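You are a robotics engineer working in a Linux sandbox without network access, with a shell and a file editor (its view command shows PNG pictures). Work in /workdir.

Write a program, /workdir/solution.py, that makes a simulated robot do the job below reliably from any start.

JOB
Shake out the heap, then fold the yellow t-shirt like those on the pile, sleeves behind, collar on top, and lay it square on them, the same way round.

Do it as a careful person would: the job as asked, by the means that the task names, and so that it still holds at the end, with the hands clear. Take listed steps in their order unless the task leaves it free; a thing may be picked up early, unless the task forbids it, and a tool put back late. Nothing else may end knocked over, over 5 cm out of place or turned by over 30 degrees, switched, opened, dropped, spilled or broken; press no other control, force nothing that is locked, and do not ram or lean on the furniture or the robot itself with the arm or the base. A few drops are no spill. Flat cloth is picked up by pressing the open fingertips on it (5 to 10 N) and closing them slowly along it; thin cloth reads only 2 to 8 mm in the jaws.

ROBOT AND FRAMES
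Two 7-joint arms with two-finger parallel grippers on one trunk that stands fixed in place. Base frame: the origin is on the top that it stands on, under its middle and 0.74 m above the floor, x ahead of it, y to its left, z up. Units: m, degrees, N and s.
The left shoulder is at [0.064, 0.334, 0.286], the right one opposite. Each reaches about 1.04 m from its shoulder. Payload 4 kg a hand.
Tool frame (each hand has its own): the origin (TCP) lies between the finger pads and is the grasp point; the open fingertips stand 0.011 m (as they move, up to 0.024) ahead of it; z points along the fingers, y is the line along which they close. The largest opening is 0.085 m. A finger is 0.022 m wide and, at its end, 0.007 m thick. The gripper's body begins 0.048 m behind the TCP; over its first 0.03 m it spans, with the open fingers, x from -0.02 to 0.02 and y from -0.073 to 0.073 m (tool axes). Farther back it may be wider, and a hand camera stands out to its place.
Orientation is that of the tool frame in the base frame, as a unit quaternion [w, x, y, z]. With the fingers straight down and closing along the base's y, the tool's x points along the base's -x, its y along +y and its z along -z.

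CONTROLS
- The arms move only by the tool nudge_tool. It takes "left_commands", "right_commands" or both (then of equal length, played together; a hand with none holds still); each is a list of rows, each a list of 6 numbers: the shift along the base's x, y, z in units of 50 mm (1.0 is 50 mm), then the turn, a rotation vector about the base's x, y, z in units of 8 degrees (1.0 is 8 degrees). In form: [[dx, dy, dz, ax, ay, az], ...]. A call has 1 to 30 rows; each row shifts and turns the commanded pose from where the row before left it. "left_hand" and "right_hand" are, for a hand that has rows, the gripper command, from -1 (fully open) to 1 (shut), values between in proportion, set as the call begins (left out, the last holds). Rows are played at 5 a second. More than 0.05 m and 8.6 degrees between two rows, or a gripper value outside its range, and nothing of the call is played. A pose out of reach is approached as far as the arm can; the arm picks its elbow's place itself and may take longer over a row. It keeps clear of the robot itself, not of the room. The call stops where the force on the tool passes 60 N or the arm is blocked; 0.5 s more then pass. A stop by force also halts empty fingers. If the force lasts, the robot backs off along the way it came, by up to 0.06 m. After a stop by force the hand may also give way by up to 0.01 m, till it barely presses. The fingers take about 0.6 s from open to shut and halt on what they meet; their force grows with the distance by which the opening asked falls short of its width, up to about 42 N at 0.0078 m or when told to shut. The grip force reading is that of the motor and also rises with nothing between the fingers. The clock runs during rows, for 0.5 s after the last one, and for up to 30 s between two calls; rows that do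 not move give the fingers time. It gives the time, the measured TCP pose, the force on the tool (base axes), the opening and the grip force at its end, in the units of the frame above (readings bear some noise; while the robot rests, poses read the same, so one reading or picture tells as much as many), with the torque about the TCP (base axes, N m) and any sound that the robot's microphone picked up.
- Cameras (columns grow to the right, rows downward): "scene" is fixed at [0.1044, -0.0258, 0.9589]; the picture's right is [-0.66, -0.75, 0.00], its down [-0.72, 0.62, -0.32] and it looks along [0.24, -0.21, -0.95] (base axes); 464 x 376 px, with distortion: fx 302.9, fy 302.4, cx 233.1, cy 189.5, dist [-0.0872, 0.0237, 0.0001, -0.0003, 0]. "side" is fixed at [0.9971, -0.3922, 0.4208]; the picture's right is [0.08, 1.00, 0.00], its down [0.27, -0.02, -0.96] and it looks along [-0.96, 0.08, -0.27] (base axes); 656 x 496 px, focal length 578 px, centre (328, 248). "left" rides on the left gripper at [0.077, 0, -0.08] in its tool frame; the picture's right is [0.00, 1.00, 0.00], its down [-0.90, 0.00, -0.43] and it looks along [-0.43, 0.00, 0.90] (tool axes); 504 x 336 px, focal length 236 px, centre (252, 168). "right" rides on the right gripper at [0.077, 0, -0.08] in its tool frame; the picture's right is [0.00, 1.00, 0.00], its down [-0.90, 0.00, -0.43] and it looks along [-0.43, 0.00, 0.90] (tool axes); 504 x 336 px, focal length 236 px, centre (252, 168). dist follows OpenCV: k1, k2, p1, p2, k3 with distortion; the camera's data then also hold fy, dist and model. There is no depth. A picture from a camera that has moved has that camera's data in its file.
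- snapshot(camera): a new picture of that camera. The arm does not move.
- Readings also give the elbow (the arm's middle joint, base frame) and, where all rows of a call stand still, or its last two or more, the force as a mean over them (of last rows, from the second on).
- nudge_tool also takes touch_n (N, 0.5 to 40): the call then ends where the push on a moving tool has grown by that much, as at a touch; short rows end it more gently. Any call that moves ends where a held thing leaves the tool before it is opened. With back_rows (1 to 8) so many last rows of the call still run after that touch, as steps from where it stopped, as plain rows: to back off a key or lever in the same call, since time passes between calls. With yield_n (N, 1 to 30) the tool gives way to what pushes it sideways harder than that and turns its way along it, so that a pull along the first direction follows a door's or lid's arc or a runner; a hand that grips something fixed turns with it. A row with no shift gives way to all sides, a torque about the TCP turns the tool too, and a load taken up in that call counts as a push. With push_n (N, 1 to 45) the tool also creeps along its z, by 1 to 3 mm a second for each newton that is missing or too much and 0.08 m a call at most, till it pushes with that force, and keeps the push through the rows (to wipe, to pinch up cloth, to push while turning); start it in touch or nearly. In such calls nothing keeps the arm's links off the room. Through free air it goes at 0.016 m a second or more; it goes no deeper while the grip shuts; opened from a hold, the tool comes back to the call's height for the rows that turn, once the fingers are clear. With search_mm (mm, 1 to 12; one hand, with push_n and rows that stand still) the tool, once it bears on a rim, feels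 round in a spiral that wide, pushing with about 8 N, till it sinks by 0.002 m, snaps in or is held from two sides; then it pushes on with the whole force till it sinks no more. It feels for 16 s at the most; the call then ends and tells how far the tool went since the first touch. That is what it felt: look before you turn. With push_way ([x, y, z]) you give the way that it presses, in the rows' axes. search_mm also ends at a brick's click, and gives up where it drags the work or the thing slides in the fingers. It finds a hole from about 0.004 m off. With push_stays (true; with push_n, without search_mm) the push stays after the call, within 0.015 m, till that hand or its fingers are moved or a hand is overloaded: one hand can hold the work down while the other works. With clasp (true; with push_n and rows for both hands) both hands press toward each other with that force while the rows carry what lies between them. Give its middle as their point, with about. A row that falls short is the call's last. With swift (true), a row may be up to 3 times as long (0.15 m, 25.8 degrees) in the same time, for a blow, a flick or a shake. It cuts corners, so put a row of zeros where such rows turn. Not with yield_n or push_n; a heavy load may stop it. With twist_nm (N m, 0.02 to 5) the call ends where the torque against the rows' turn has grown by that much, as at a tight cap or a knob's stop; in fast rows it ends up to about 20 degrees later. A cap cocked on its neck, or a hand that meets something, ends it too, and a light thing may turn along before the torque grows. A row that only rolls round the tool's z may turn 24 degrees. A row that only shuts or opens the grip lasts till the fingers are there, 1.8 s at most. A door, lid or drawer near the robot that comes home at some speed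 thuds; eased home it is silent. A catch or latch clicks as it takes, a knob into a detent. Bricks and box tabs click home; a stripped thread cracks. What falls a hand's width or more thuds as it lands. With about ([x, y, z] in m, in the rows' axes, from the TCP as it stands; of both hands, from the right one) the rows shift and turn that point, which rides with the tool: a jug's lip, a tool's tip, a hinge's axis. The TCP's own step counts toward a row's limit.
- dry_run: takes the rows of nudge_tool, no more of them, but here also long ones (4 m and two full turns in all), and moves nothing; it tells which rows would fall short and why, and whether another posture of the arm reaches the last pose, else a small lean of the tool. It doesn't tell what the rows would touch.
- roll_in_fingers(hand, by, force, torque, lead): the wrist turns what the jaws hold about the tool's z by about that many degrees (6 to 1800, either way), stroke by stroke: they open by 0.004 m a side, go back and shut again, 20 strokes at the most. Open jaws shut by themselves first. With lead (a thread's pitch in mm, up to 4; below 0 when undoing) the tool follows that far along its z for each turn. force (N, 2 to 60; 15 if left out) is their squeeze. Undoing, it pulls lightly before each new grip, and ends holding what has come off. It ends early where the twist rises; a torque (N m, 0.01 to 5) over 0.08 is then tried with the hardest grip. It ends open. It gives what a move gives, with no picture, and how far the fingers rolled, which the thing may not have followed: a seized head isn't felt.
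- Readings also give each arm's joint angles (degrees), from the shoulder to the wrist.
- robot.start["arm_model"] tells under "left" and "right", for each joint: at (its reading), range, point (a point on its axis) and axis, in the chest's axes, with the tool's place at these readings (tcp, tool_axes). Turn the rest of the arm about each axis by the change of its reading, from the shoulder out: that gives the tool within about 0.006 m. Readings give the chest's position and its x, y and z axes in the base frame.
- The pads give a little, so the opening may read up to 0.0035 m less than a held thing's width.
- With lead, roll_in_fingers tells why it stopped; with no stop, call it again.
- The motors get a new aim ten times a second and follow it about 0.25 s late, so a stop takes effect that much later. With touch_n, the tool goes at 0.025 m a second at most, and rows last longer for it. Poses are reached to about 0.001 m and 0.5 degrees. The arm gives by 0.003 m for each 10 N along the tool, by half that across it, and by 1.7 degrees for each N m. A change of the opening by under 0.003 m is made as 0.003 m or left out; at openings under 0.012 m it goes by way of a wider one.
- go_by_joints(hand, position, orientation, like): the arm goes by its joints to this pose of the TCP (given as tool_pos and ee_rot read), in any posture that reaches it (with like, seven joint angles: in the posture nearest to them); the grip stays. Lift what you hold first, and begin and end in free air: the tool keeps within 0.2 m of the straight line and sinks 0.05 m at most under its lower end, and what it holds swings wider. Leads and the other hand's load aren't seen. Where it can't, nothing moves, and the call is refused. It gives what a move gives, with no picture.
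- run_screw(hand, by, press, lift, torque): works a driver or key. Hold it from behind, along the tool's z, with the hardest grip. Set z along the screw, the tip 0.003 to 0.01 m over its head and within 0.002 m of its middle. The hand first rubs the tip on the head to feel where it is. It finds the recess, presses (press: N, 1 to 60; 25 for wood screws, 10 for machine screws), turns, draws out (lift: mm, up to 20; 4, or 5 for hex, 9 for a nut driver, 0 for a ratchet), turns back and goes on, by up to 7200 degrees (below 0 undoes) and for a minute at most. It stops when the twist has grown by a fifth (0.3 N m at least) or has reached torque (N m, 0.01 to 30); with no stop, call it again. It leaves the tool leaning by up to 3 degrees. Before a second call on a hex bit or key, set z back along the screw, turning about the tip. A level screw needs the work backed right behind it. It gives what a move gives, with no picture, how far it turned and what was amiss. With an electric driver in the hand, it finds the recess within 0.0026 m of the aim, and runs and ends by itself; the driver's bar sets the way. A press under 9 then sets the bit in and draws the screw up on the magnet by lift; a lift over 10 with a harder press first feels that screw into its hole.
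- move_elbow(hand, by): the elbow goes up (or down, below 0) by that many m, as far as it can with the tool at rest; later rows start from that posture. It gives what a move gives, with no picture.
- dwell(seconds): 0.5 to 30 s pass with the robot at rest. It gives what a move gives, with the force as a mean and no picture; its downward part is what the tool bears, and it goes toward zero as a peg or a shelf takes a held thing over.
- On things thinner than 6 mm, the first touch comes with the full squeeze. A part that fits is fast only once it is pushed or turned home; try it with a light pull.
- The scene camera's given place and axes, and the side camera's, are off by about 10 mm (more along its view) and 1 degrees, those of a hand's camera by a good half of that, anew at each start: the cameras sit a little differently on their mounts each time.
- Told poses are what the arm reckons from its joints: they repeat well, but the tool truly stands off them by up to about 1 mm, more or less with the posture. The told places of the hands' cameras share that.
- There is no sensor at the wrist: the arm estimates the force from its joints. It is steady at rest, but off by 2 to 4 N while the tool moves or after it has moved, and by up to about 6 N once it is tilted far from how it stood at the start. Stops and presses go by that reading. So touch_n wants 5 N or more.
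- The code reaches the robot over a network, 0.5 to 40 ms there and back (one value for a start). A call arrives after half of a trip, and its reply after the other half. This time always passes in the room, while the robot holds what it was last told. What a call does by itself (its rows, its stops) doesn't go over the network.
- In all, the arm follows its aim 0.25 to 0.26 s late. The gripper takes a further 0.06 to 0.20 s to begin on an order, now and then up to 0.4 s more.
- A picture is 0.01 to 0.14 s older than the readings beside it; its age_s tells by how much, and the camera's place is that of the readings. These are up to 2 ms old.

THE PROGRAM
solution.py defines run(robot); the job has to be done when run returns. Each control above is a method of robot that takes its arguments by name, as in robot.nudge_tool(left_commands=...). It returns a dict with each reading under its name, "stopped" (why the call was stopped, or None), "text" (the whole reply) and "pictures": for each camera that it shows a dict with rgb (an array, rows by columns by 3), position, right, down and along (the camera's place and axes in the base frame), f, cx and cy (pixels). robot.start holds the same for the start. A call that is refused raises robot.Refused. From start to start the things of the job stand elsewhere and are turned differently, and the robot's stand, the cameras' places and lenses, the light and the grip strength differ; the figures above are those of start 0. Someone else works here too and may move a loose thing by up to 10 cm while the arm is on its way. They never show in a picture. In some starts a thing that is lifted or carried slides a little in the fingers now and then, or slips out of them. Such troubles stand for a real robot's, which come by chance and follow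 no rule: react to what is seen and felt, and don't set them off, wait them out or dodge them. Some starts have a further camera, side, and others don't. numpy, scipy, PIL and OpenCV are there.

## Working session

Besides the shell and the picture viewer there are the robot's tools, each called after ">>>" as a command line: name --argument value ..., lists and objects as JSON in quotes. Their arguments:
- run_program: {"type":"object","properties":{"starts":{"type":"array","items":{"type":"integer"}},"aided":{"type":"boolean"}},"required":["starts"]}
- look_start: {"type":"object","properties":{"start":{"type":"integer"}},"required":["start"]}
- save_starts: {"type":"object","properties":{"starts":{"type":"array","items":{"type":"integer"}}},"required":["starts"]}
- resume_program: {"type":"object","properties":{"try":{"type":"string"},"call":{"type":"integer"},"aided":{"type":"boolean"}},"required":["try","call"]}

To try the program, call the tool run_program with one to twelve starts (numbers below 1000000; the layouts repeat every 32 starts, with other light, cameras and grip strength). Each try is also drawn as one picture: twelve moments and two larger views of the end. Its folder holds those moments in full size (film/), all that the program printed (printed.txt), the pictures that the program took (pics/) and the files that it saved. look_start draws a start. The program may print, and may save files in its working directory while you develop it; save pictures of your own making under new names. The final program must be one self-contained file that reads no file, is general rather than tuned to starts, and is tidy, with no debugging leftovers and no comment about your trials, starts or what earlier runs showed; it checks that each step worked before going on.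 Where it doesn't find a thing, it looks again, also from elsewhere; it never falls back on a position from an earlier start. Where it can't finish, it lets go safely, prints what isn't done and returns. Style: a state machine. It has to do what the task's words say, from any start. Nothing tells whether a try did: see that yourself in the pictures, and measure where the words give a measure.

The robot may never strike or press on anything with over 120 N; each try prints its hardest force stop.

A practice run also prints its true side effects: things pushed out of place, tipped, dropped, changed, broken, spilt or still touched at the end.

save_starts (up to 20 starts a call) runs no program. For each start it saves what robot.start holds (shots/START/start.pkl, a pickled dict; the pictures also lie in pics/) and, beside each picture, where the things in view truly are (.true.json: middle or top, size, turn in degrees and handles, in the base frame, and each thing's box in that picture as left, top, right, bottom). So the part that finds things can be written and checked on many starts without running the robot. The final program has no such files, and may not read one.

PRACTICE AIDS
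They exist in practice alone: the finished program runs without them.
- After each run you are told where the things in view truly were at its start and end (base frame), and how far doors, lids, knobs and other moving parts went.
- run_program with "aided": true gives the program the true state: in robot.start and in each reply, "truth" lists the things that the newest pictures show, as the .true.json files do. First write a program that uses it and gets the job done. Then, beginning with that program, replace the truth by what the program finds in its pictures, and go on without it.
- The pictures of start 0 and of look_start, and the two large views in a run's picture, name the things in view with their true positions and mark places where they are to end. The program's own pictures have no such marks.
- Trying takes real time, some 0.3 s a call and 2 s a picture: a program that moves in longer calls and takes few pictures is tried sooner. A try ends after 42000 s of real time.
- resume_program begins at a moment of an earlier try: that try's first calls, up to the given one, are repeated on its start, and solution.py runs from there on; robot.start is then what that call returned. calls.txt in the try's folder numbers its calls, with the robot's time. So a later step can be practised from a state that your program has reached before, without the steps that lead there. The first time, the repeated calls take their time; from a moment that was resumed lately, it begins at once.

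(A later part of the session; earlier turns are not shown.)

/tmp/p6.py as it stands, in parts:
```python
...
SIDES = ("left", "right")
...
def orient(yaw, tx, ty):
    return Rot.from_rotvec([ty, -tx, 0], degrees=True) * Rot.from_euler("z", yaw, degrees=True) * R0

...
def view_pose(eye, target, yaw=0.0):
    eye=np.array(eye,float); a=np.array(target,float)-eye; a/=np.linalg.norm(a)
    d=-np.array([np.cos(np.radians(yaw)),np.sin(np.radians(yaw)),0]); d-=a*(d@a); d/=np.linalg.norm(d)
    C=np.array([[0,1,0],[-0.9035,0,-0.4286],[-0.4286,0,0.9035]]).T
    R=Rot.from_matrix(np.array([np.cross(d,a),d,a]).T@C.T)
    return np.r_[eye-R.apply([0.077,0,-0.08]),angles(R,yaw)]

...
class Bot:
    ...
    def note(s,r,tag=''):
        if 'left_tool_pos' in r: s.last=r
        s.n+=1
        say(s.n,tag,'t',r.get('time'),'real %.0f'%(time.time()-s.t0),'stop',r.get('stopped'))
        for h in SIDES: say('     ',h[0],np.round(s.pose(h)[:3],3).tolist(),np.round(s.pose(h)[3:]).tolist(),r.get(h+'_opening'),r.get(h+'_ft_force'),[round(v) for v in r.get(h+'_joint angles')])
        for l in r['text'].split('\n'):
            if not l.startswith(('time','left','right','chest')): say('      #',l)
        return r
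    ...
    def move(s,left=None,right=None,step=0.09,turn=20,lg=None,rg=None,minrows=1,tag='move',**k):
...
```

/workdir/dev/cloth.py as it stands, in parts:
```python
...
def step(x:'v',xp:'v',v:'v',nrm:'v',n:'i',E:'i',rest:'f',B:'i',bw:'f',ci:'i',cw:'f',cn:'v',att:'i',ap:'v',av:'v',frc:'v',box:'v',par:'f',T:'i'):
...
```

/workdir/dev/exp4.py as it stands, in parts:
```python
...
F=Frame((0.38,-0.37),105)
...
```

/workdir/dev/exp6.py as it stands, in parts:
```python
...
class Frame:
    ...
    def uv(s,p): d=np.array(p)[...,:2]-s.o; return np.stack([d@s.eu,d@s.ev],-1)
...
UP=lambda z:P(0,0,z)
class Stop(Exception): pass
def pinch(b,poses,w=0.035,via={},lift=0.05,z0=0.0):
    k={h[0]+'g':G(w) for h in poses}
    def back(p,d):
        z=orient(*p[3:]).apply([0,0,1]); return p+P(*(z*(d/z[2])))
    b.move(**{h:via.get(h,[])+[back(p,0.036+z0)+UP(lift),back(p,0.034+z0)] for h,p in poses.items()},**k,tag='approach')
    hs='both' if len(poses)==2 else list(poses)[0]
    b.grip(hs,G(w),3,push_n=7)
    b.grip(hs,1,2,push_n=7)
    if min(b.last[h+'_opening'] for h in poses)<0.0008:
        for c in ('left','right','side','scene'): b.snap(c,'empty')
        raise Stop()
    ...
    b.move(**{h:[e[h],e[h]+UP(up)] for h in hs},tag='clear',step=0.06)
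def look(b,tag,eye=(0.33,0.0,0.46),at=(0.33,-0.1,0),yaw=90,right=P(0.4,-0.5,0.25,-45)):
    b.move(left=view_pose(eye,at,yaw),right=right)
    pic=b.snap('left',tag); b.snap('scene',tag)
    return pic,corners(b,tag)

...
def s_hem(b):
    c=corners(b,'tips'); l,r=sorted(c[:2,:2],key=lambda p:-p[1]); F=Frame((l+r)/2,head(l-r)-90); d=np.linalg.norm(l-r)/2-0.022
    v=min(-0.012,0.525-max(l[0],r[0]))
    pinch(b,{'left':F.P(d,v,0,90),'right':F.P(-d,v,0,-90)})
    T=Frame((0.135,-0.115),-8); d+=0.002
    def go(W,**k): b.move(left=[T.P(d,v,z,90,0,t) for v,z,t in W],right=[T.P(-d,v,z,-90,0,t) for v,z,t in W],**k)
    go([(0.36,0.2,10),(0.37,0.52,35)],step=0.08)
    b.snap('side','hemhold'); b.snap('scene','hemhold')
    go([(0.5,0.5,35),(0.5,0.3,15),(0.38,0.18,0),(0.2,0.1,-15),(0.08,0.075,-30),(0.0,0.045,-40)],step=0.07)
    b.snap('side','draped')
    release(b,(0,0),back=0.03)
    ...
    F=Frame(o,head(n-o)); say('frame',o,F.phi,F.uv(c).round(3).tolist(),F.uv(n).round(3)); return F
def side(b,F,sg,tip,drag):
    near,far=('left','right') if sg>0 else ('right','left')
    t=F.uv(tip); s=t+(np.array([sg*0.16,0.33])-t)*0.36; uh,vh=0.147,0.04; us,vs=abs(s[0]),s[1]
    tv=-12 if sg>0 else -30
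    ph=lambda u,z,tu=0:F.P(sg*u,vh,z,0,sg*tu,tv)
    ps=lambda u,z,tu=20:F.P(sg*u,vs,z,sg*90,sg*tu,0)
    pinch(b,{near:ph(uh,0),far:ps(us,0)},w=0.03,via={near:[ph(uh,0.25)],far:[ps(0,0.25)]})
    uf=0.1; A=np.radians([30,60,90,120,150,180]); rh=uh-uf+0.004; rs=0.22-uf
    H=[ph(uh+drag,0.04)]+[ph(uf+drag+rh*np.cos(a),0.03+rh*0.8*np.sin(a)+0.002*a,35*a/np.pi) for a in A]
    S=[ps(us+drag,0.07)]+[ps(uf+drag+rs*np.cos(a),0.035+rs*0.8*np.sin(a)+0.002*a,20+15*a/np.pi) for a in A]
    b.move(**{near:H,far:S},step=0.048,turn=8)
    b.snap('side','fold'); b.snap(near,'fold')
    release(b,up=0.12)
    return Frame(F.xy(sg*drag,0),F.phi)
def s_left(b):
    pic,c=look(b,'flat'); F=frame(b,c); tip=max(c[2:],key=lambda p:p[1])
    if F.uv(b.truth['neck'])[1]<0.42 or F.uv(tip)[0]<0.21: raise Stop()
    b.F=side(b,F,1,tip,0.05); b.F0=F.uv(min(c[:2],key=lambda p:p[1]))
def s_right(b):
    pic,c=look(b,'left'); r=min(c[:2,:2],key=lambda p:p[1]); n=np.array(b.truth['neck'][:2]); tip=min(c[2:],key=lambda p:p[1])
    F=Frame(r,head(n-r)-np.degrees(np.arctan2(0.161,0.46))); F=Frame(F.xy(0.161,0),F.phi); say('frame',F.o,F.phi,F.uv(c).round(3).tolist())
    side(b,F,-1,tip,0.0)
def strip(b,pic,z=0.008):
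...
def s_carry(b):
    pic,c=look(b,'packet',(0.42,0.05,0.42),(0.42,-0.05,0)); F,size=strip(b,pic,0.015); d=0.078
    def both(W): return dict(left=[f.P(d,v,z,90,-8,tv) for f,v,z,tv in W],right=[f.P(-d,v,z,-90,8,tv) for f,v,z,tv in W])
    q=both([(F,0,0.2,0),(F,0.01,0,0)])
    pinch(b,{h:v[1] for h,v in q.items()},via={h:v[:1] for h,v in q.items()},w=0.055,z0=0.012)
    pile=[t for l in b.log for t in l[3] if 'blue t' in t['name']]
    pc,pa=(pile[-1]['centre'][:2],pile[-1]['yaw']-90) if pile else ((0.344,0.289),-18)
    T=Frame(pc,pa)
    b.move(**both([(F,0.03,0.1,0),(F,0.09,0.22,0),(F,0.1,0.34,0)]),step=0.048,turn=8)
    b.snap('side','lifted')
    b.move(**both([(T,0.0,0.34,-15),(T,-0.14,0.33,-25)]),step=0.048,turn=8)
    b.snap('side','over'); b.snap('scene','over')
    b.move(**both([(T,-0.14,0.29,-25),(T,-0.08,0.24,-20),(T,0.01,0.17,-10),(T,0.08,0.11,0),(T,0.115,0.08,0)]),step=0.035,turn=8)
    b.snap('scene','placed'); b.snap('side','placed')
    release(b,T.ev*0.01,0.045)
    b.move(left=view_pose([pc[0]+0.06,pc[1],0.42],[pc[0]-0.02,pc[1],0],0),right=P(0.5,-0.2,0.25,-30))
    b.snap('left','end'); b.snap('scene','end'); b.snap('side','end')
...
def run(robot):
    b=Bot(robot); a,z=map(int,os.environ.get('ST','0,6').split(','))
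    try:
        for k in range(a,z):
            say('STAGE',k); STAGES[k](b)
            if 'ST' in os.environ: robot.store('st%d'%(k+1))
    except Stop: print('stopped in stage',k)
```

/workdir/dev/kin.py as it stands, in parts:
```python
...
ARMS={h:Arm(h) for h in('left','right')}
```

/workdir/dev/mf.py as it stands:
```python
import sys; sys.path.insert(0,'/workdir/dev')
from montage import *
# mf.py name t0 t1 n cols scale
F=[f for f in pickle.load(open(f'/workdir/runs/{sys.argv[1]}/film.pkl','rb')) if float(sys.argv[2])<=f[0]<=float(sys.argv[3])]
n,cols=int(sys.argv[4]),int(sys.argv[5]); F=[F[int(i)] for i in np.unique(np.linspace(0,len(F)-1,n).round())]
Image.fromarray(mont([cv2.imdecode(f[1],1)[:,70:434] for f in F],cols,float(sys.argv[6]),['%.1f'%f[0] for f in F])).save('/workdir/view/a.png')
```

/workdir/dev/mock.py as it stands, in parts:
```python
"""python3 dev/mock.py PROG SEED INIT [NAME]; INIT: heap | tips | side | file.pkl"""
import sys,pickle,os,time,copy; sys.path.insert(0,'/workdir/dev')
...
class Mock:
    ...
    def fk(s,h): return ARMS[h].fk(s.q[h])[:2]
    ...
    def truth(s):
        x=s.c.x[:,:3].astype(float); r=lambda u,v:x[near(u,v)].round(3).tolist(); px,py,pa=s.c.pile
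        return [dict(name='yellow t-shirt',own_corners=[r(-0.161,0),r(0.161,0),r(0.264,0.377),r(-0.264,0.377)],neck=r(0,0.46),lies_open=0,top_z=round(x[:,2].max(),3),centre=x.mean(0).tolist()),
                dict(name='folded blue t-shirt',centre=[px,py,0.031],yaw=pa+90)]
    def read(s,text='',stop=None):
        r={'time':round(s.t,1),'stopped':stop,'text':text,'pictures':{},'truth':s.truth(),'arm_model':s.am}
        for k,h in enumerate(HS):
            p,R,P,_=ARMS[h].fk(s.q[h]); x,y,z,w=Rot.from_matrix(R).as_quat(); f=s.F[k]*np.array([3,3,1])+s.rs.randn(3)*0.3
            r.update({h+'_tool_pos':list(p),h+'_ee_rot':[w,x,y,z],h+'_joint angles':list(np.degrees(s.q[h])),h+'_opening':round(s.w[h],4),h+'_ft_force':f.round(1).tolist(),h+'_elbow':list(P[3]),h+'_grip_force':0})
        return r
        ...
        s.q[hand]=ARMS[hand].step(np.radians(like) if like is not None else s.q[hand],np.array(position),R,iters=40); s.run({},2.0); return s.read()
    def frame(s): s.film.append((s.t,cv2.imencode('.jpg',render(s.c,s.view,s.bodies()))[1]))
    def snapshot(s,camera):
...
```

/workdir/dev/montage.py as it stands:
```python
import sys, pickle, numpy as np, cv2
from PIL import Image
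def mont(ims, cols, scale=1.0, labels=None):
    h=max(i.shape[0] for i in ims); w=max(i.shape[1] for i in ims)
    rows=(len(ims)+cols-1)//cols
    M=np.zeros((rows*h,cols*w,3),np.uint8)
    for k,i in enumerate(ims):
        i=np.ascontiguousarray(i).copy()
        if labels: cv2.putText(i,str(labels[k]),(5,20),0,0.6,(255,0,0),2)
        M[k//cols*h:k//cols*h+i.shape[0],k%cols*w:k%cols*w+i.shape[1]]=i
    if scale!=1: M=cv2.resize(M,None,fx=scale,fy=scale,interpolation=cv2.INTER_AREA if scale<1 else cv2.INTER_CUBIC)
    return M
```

View /workdir/runs/m/film.png

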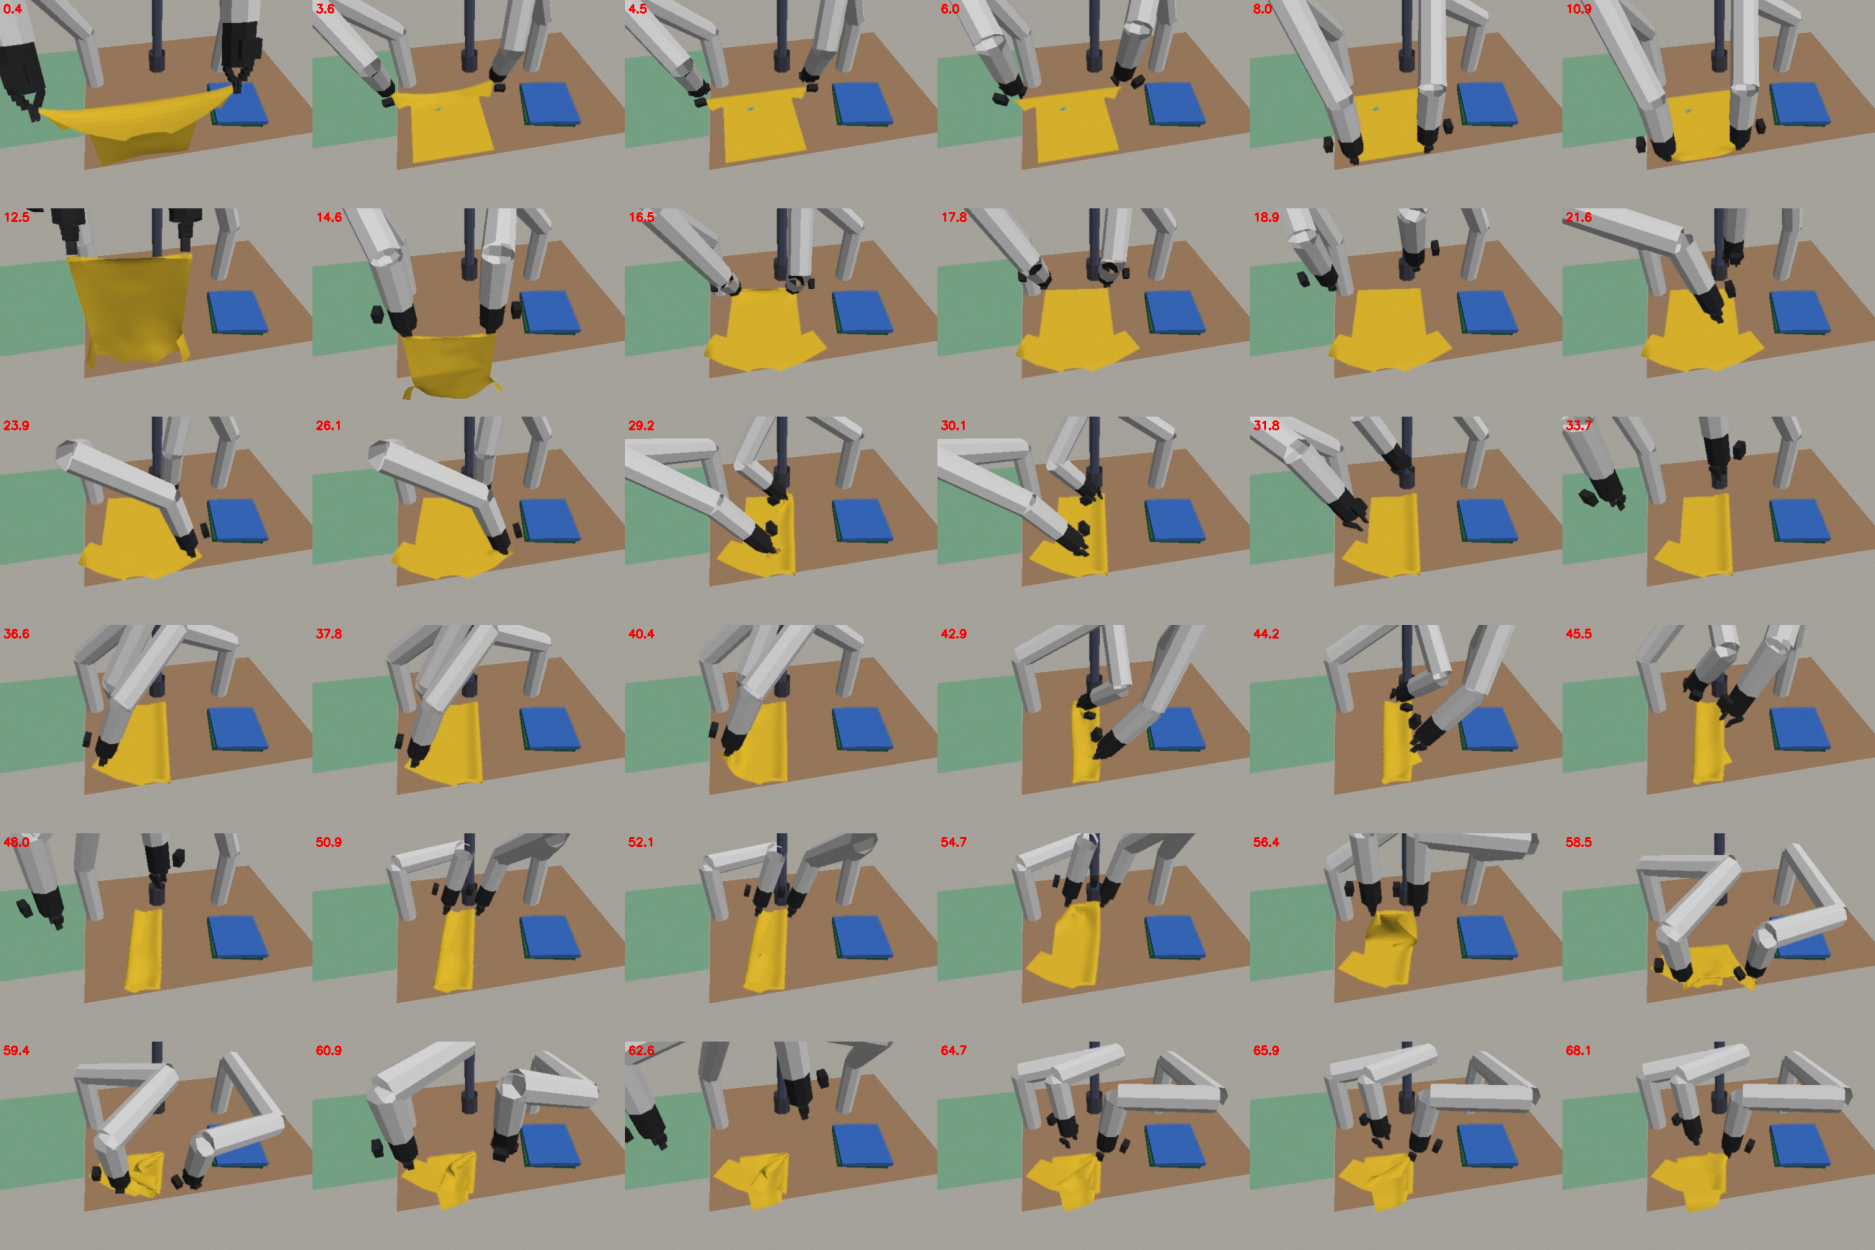

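```bash
cd /workdir; python3 - <<'E'
s=open('dev/mock.py').read()
s=s.replace("    def frame(s):","""    def move_elbow(s,hand,by):
        s.txt=set(); p,R=s.fk(hand); A=ARMS[hand]; q=s.q[hand]; z0=A.fk(q)[2][3][2]
        for i in range(150):
            x,Q,P,ax=A.fk(q); n=np.linalg.svd(np.r_[np.cross(ax,x-P).T,ax.T])[2][-1]
            c=[A.step(q+0.03*g*n,p,R) for g in(-1,1)]; z=[A.fk(k)[2][3][2]*np.sign(by) for k in c]
            if max(z)<=P[3][2]*np.sign(by)+1e-5 or abs(P[3][2]-z0)>=abs(by): break
            q=c[int(np.argmax(z))]
        s.q[hand]=q; s.run({},1.0); return s.read('\\n'.join(s.txt))
    def frame(s):""")
open('dev/mock.py','w').write(s)
s=open('dev/exp6.py').read()
s=s.replace('''    b.move(**{h:via.get(h,[])+[back(p,0.036+z0)+UP(lift),back(p,0.034+z0)] for h,p in poses.items()},**k,tag='approach')
''','''    b.move(**{h:via.get(h,[])+[back(p,0.034+z0)+UP(lift)] for h,p in poses.items()},**k,tag='hover')
    for h in poses: elbow(b,h)
    b.move(**{h:back(p,0.034+z0) for h,p in poses.items()},tag='approach',step=0.04)
''')
s=s.replace('''def pinch(''','''def elbow(b,h):
    if abs(b.last[h+'_joint angles'][2])>20: b.note(b.robot.move_elbow(hand=h,by=0.3),'elbow')
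def tip(p): return p-P(*(0.024*orient(*p[3:]).apply([0,0,1])))
def pinch(''')
s=s.replace("(0.08,0.075,-30),(0.0,0.045,-40)]","(0.1,0.075,-25),(0.035,0.045,-35)]")
a=s.index("    uf=0.1; A="); e=s.index("    b.move(**{near:H")
s=s[:a]+'''    uf=0.105; A=np.radians([30,60,90,120,150,180]); rh=uh-0.015-uf; rs=0.222-uf; c=drag+0.015
    H=[tip(ph(uh+drag,0.012))]+[tip(ph(c+uf+rh*np.cos(a),0.01+rh*0.8*np.sin(a)+0.002*a,30*a/np.pi)) for a in A]
    S=[tip(ps(us+c,0.045))]+[tip(ps(c+uf+rs*np.cos(a),0.012+rs*0.8*np.sin(a)+0.002*a,20+10*a/np.pi)) for a in A]
'''+s[e:]
s=s.replace("def side(b,F,sg,tip,drag)","def side(b,F,sg,end,drag)").replace("t=F.uv(tip); s=","t=F.uv(end); s=").replace("tv=-12 if sg>0 else -30","tv=-12 if sg>0 else -24")
s=s.replace("tip=max(c[2:]","end=max(c[2:]").replace("F.uv(tip)[0]<0.21","F.uv(end)[0]<0.21").replace("side(b,F,1,tip,0.05)","side(b,F,1,end,0.02)").replace("tip=min(c[2:]","end=min(c[2:]").replace("side(b,F,-1,tip,0.0)","side(b,F,-1,end,0.0)")
s=s.replace("right=P(0.4,-0.5,0.25,-45)):\n    b.move(left=view_pose(eye,at,yaw),right=right)","right=P(0.4,-0.45,0.25,-45)):\n    b.move(left=view_pose(eye,at,yaw),right=right)\n    for h in SIDES: elbow(b,h)").replace("eye=(0.33,0.0,0.46),at=(0.33,-0.1,0),yaw=90","eye=(0.36,-0.06,0.46),at=(0.36,-0.07,0),yaw=-90")
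s=s.replace("(0.42,0.05,0.42),(0.42,-0.05,0)","(0.44,-0.06,0.4),(0.44,-0.07,0)")
open('dev/exp6.py','w').write(s)
E
cat dev/base.py dev/exp6.py > /tmp/p6.py; time LGB=0.021 ST=0,6 FILM=6 python3 dev/mock.py /tmp/p6.py 2 tips m; grep -E "frame|rect|STAGE|# ." runs/m/log.txt
```

```text
stopped in stage 4
m sim 61 real 34 x -0.135 0.324 (-.122 .122) y -0.502 -0.202 (.1075) z -0.085 0.024 neck [ 0.301 -0.468 -0.054]
[]
STAGE 0
STAGE 1
STAGE 2
frame [ 0.128  -0.1135] -8.543617239747311 [[-0.16, 0.001], [0.16, -0.001], [0.264, 0.378], [-0.17, 0.43]] [-0.     0.441]
STAGE 3
frame [ 0.12950665 -0.07906719] -6.600634082704744 [[-0.161, -0.0], [0.043, -0.001], [-0.014, 0.424], [-0.177, 0.43]]
STAGE 4
rect [ 0.35350815 -0.10340981] -5.194427490234375 [-0.10574577 -0.2093186 ] [0.09731721 0.20831411]
real	0m35.582s
user	0m35.242s
sys	0m0.515s
```

View /workdir/runs/m/film.png

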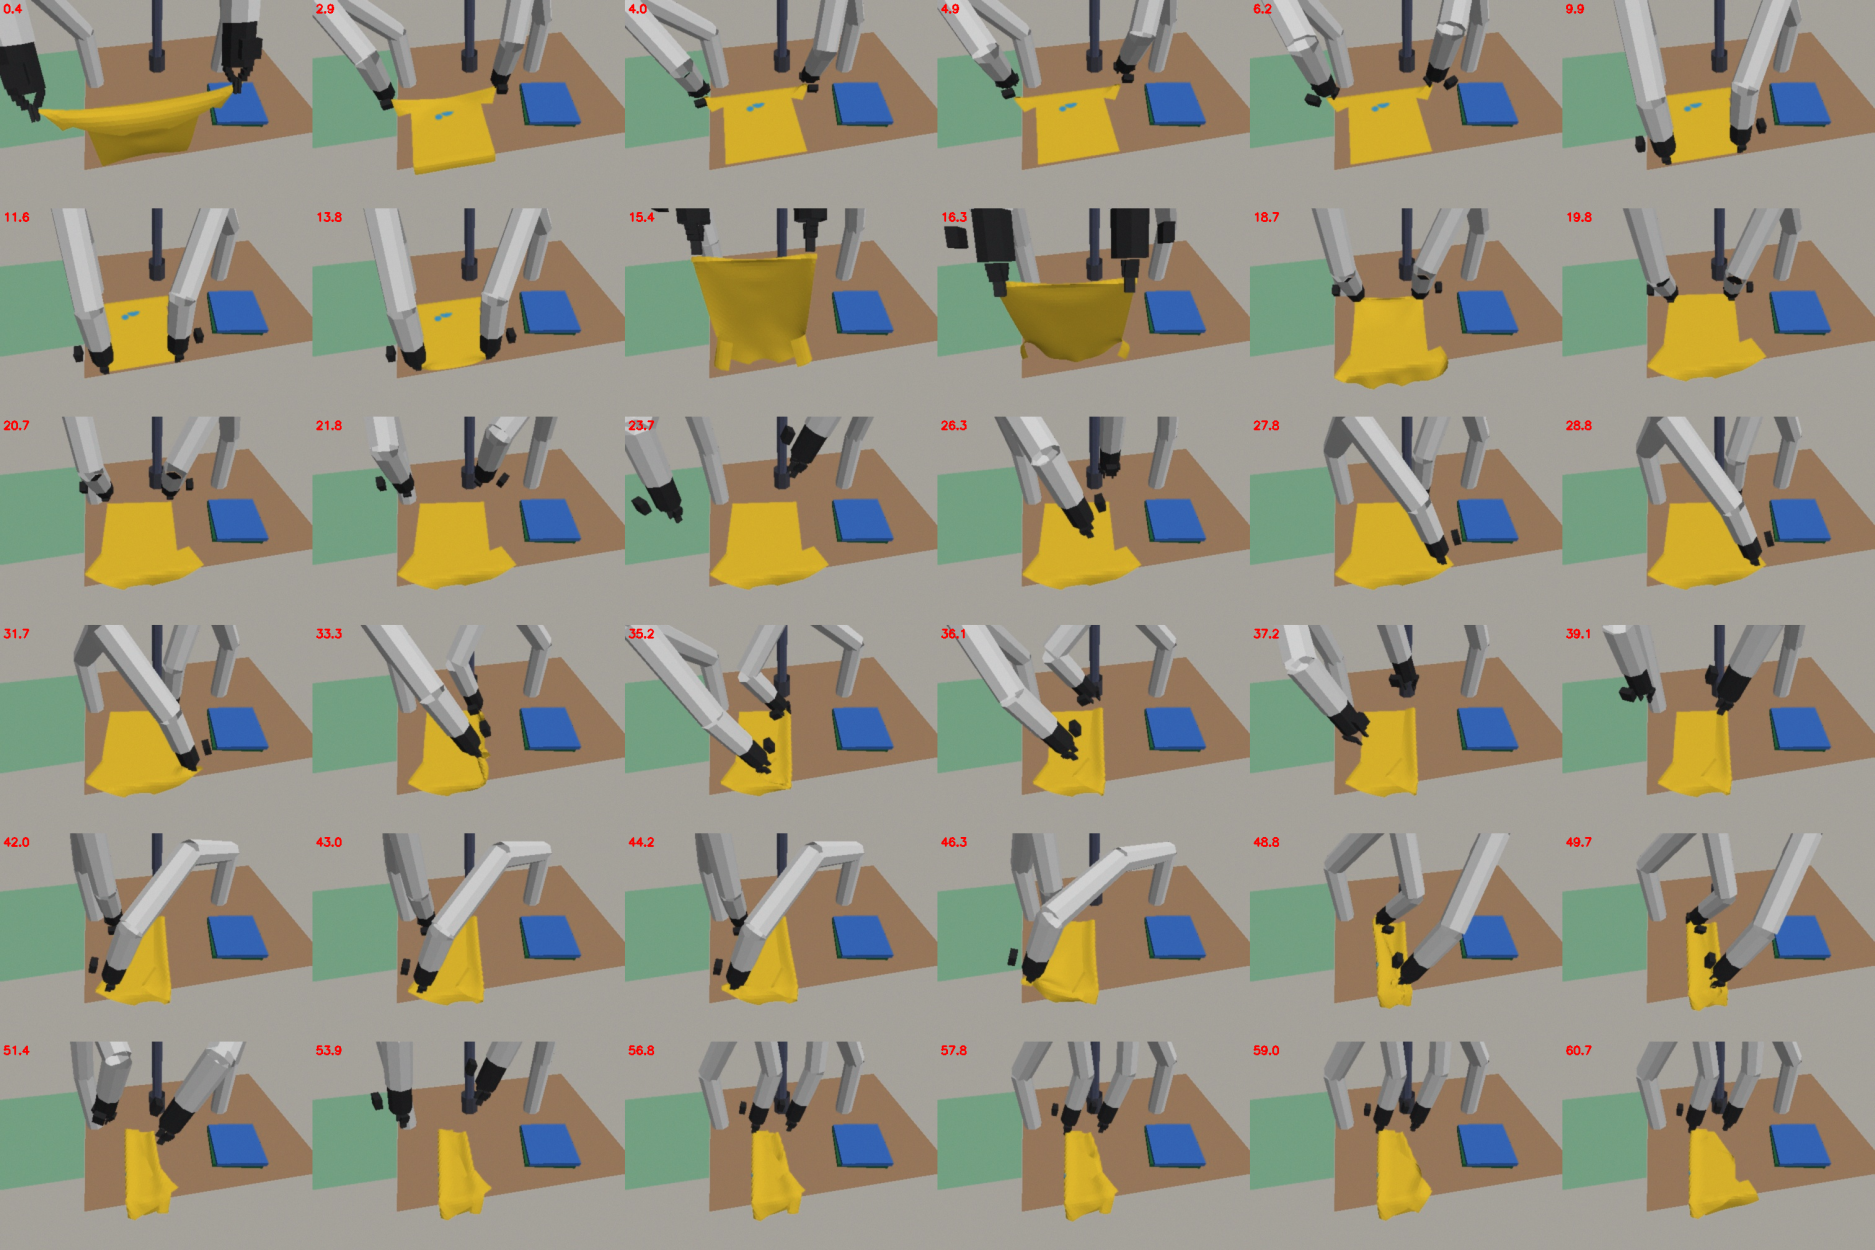

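```bash
cd /workdir; python3 - <<'E'
s=open('dev/exp6.py').read()
s=s.replace("t=F.uv(end); s=t+(np.array([sg*0.16,0.33])-t)*0.36;","t=F.uv(end); s=t+(np.array([sg*0.16,0.33])-t)*0.36 if abs(t[0])>0.22 else np.array([sg*0.175,0.325]);")
s=s.replace("    if F.uv(b.truth['neck'])[1]<0.42 or F.uv(end)[0]<0.21: raise Stop()\n","    if F.uv(b.truth['neck'])[1]<0.36: raise Stop()\n")
open('dev/exp6.py','w').write(s)
E
cat dev/base.py dev/exp6.py > solution.py; LGB=0.024 ST=0,6 python3 dev/mock.py solution.py 2 tips m; grep -E "frame|rect|STAGE|# ." runs/m/log.txt
```

```text
stopped in stage 4
m sim 54 real 31 x -0.150 0.313 (-.122 .122) y -0.677 -0.349 (.1075) z -0.035 0.022 neck [ 0.297 -0.418 -0.029]
[]
STAGE 0
STAGE 1
STAGE 2
frame [ 0.1275 -0.1135] -8.604062356704118 [[-0.16, 0.0], [0.16, -0.0], [0.263, 0.377], [-0.247, 0.377]] [0.    0.445]
STAGE 3
frame [ 0.12961919 -0.07819985] -6.999363214092902 [[-0.161, -0.0], [0.037, -0.005], [-0.12, 0.353], [-0.266, 0.378]]
STAGE 4
rect [ 0.33095703 -0.21429929] -9.530128479003906 [-0.14620021 -0.22359774] [0.15260158 0.22209726]
```

```bash
cd /workdir; python3 dev/mf.py m 30 54 21 7 0.72
```

```text
(no output)
```

View /workdir/view/a.png

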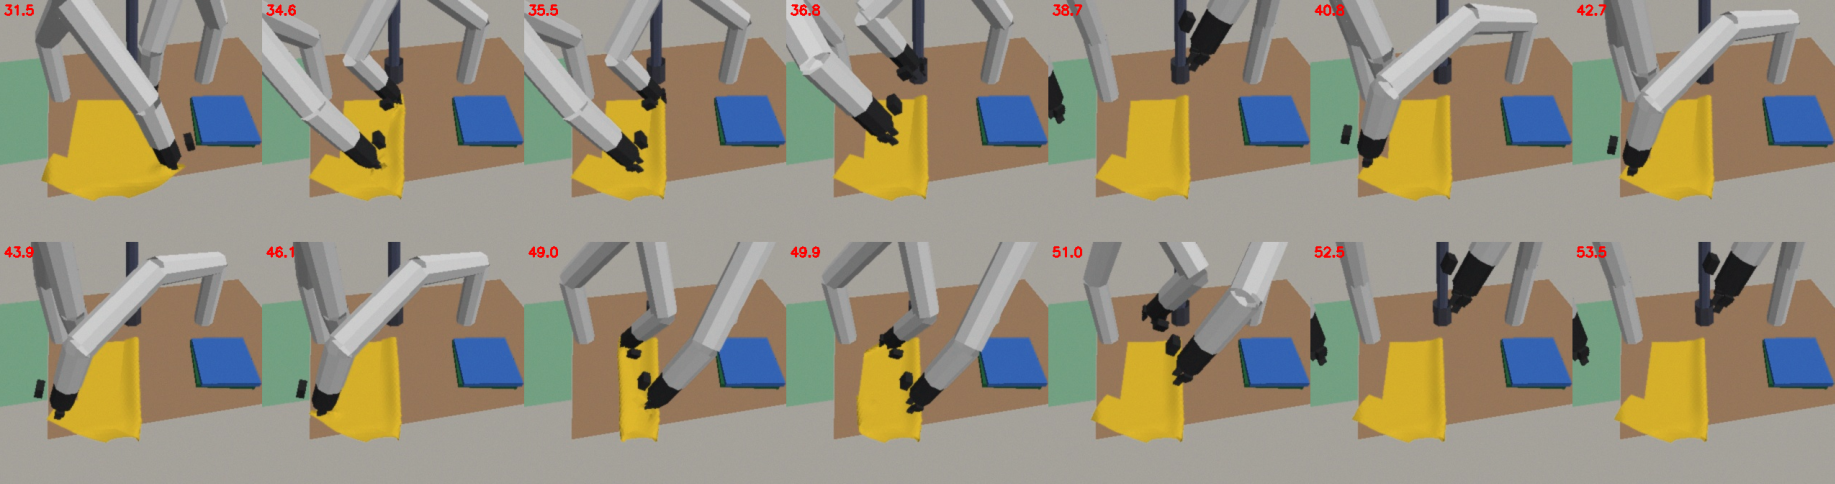

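>>> resume_program --try "006_start2" --call 45 --aided true

```text
start 2: the program ran to its end; ended at 137 s after 55 calls; force stops 0; side effects: none; picture: runs/008_start2/film.png
truly, at the start (base frame, m): yellow t-shirt middle [0.325, -0.164, 0.037], its own corners (two of the hem, then the upper outer ends) [[0.337, -0.232, 0.002], [0.307, -0.188, 0.002], [0.315, -0.054, 0.001], [0.388, -0.178, 0.005]], the middle of its top edge [0.331, -0.13, 0.058], 16% lying open; blue plug middle [0.345, -0.614, 0.006], turned 90.0 degrees; red plug middle [0.307, -0.626, 0.006], turned 90.0 degrees; yellow plug middle [0.269, -0.614, 0.006], turned 90.0 degrees; brown plug middle [0.231, -0.626, 0.006], turned 90.0 degrees; green plug middle [0.193, -0.602, 0.006], turned 90.0 degrees
truly, at the end (base frame, m): yellow t-shirt middle [0.371, -0.113, 0.01], its own corners (two of the hem, then the upper outer ends) [[0.12, -0.191, 0.023], [0.226, 0.037, 0.02], [0.493, -0.114, 0.021], [0.459, -0.134, 0.038]], the middle of its top edge [0.574, -0.134, -0.018], 41% lying open; blue plug middle [0.345, -0.614, 0.006], turned 90.0 degrees; red plug middle [0.307, -0.626, 0.006], turned 90.0 degrees; yellow plug middle [0.269, -0.614, 0.006], turned 90.0 degrees; brown plug middle [0.231, -0.626, 0.006], turned 90.0 degrees; green plug middle [0.193, -0.602, 0.006], turned 90.0 degrees
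stopped in stage 4
```

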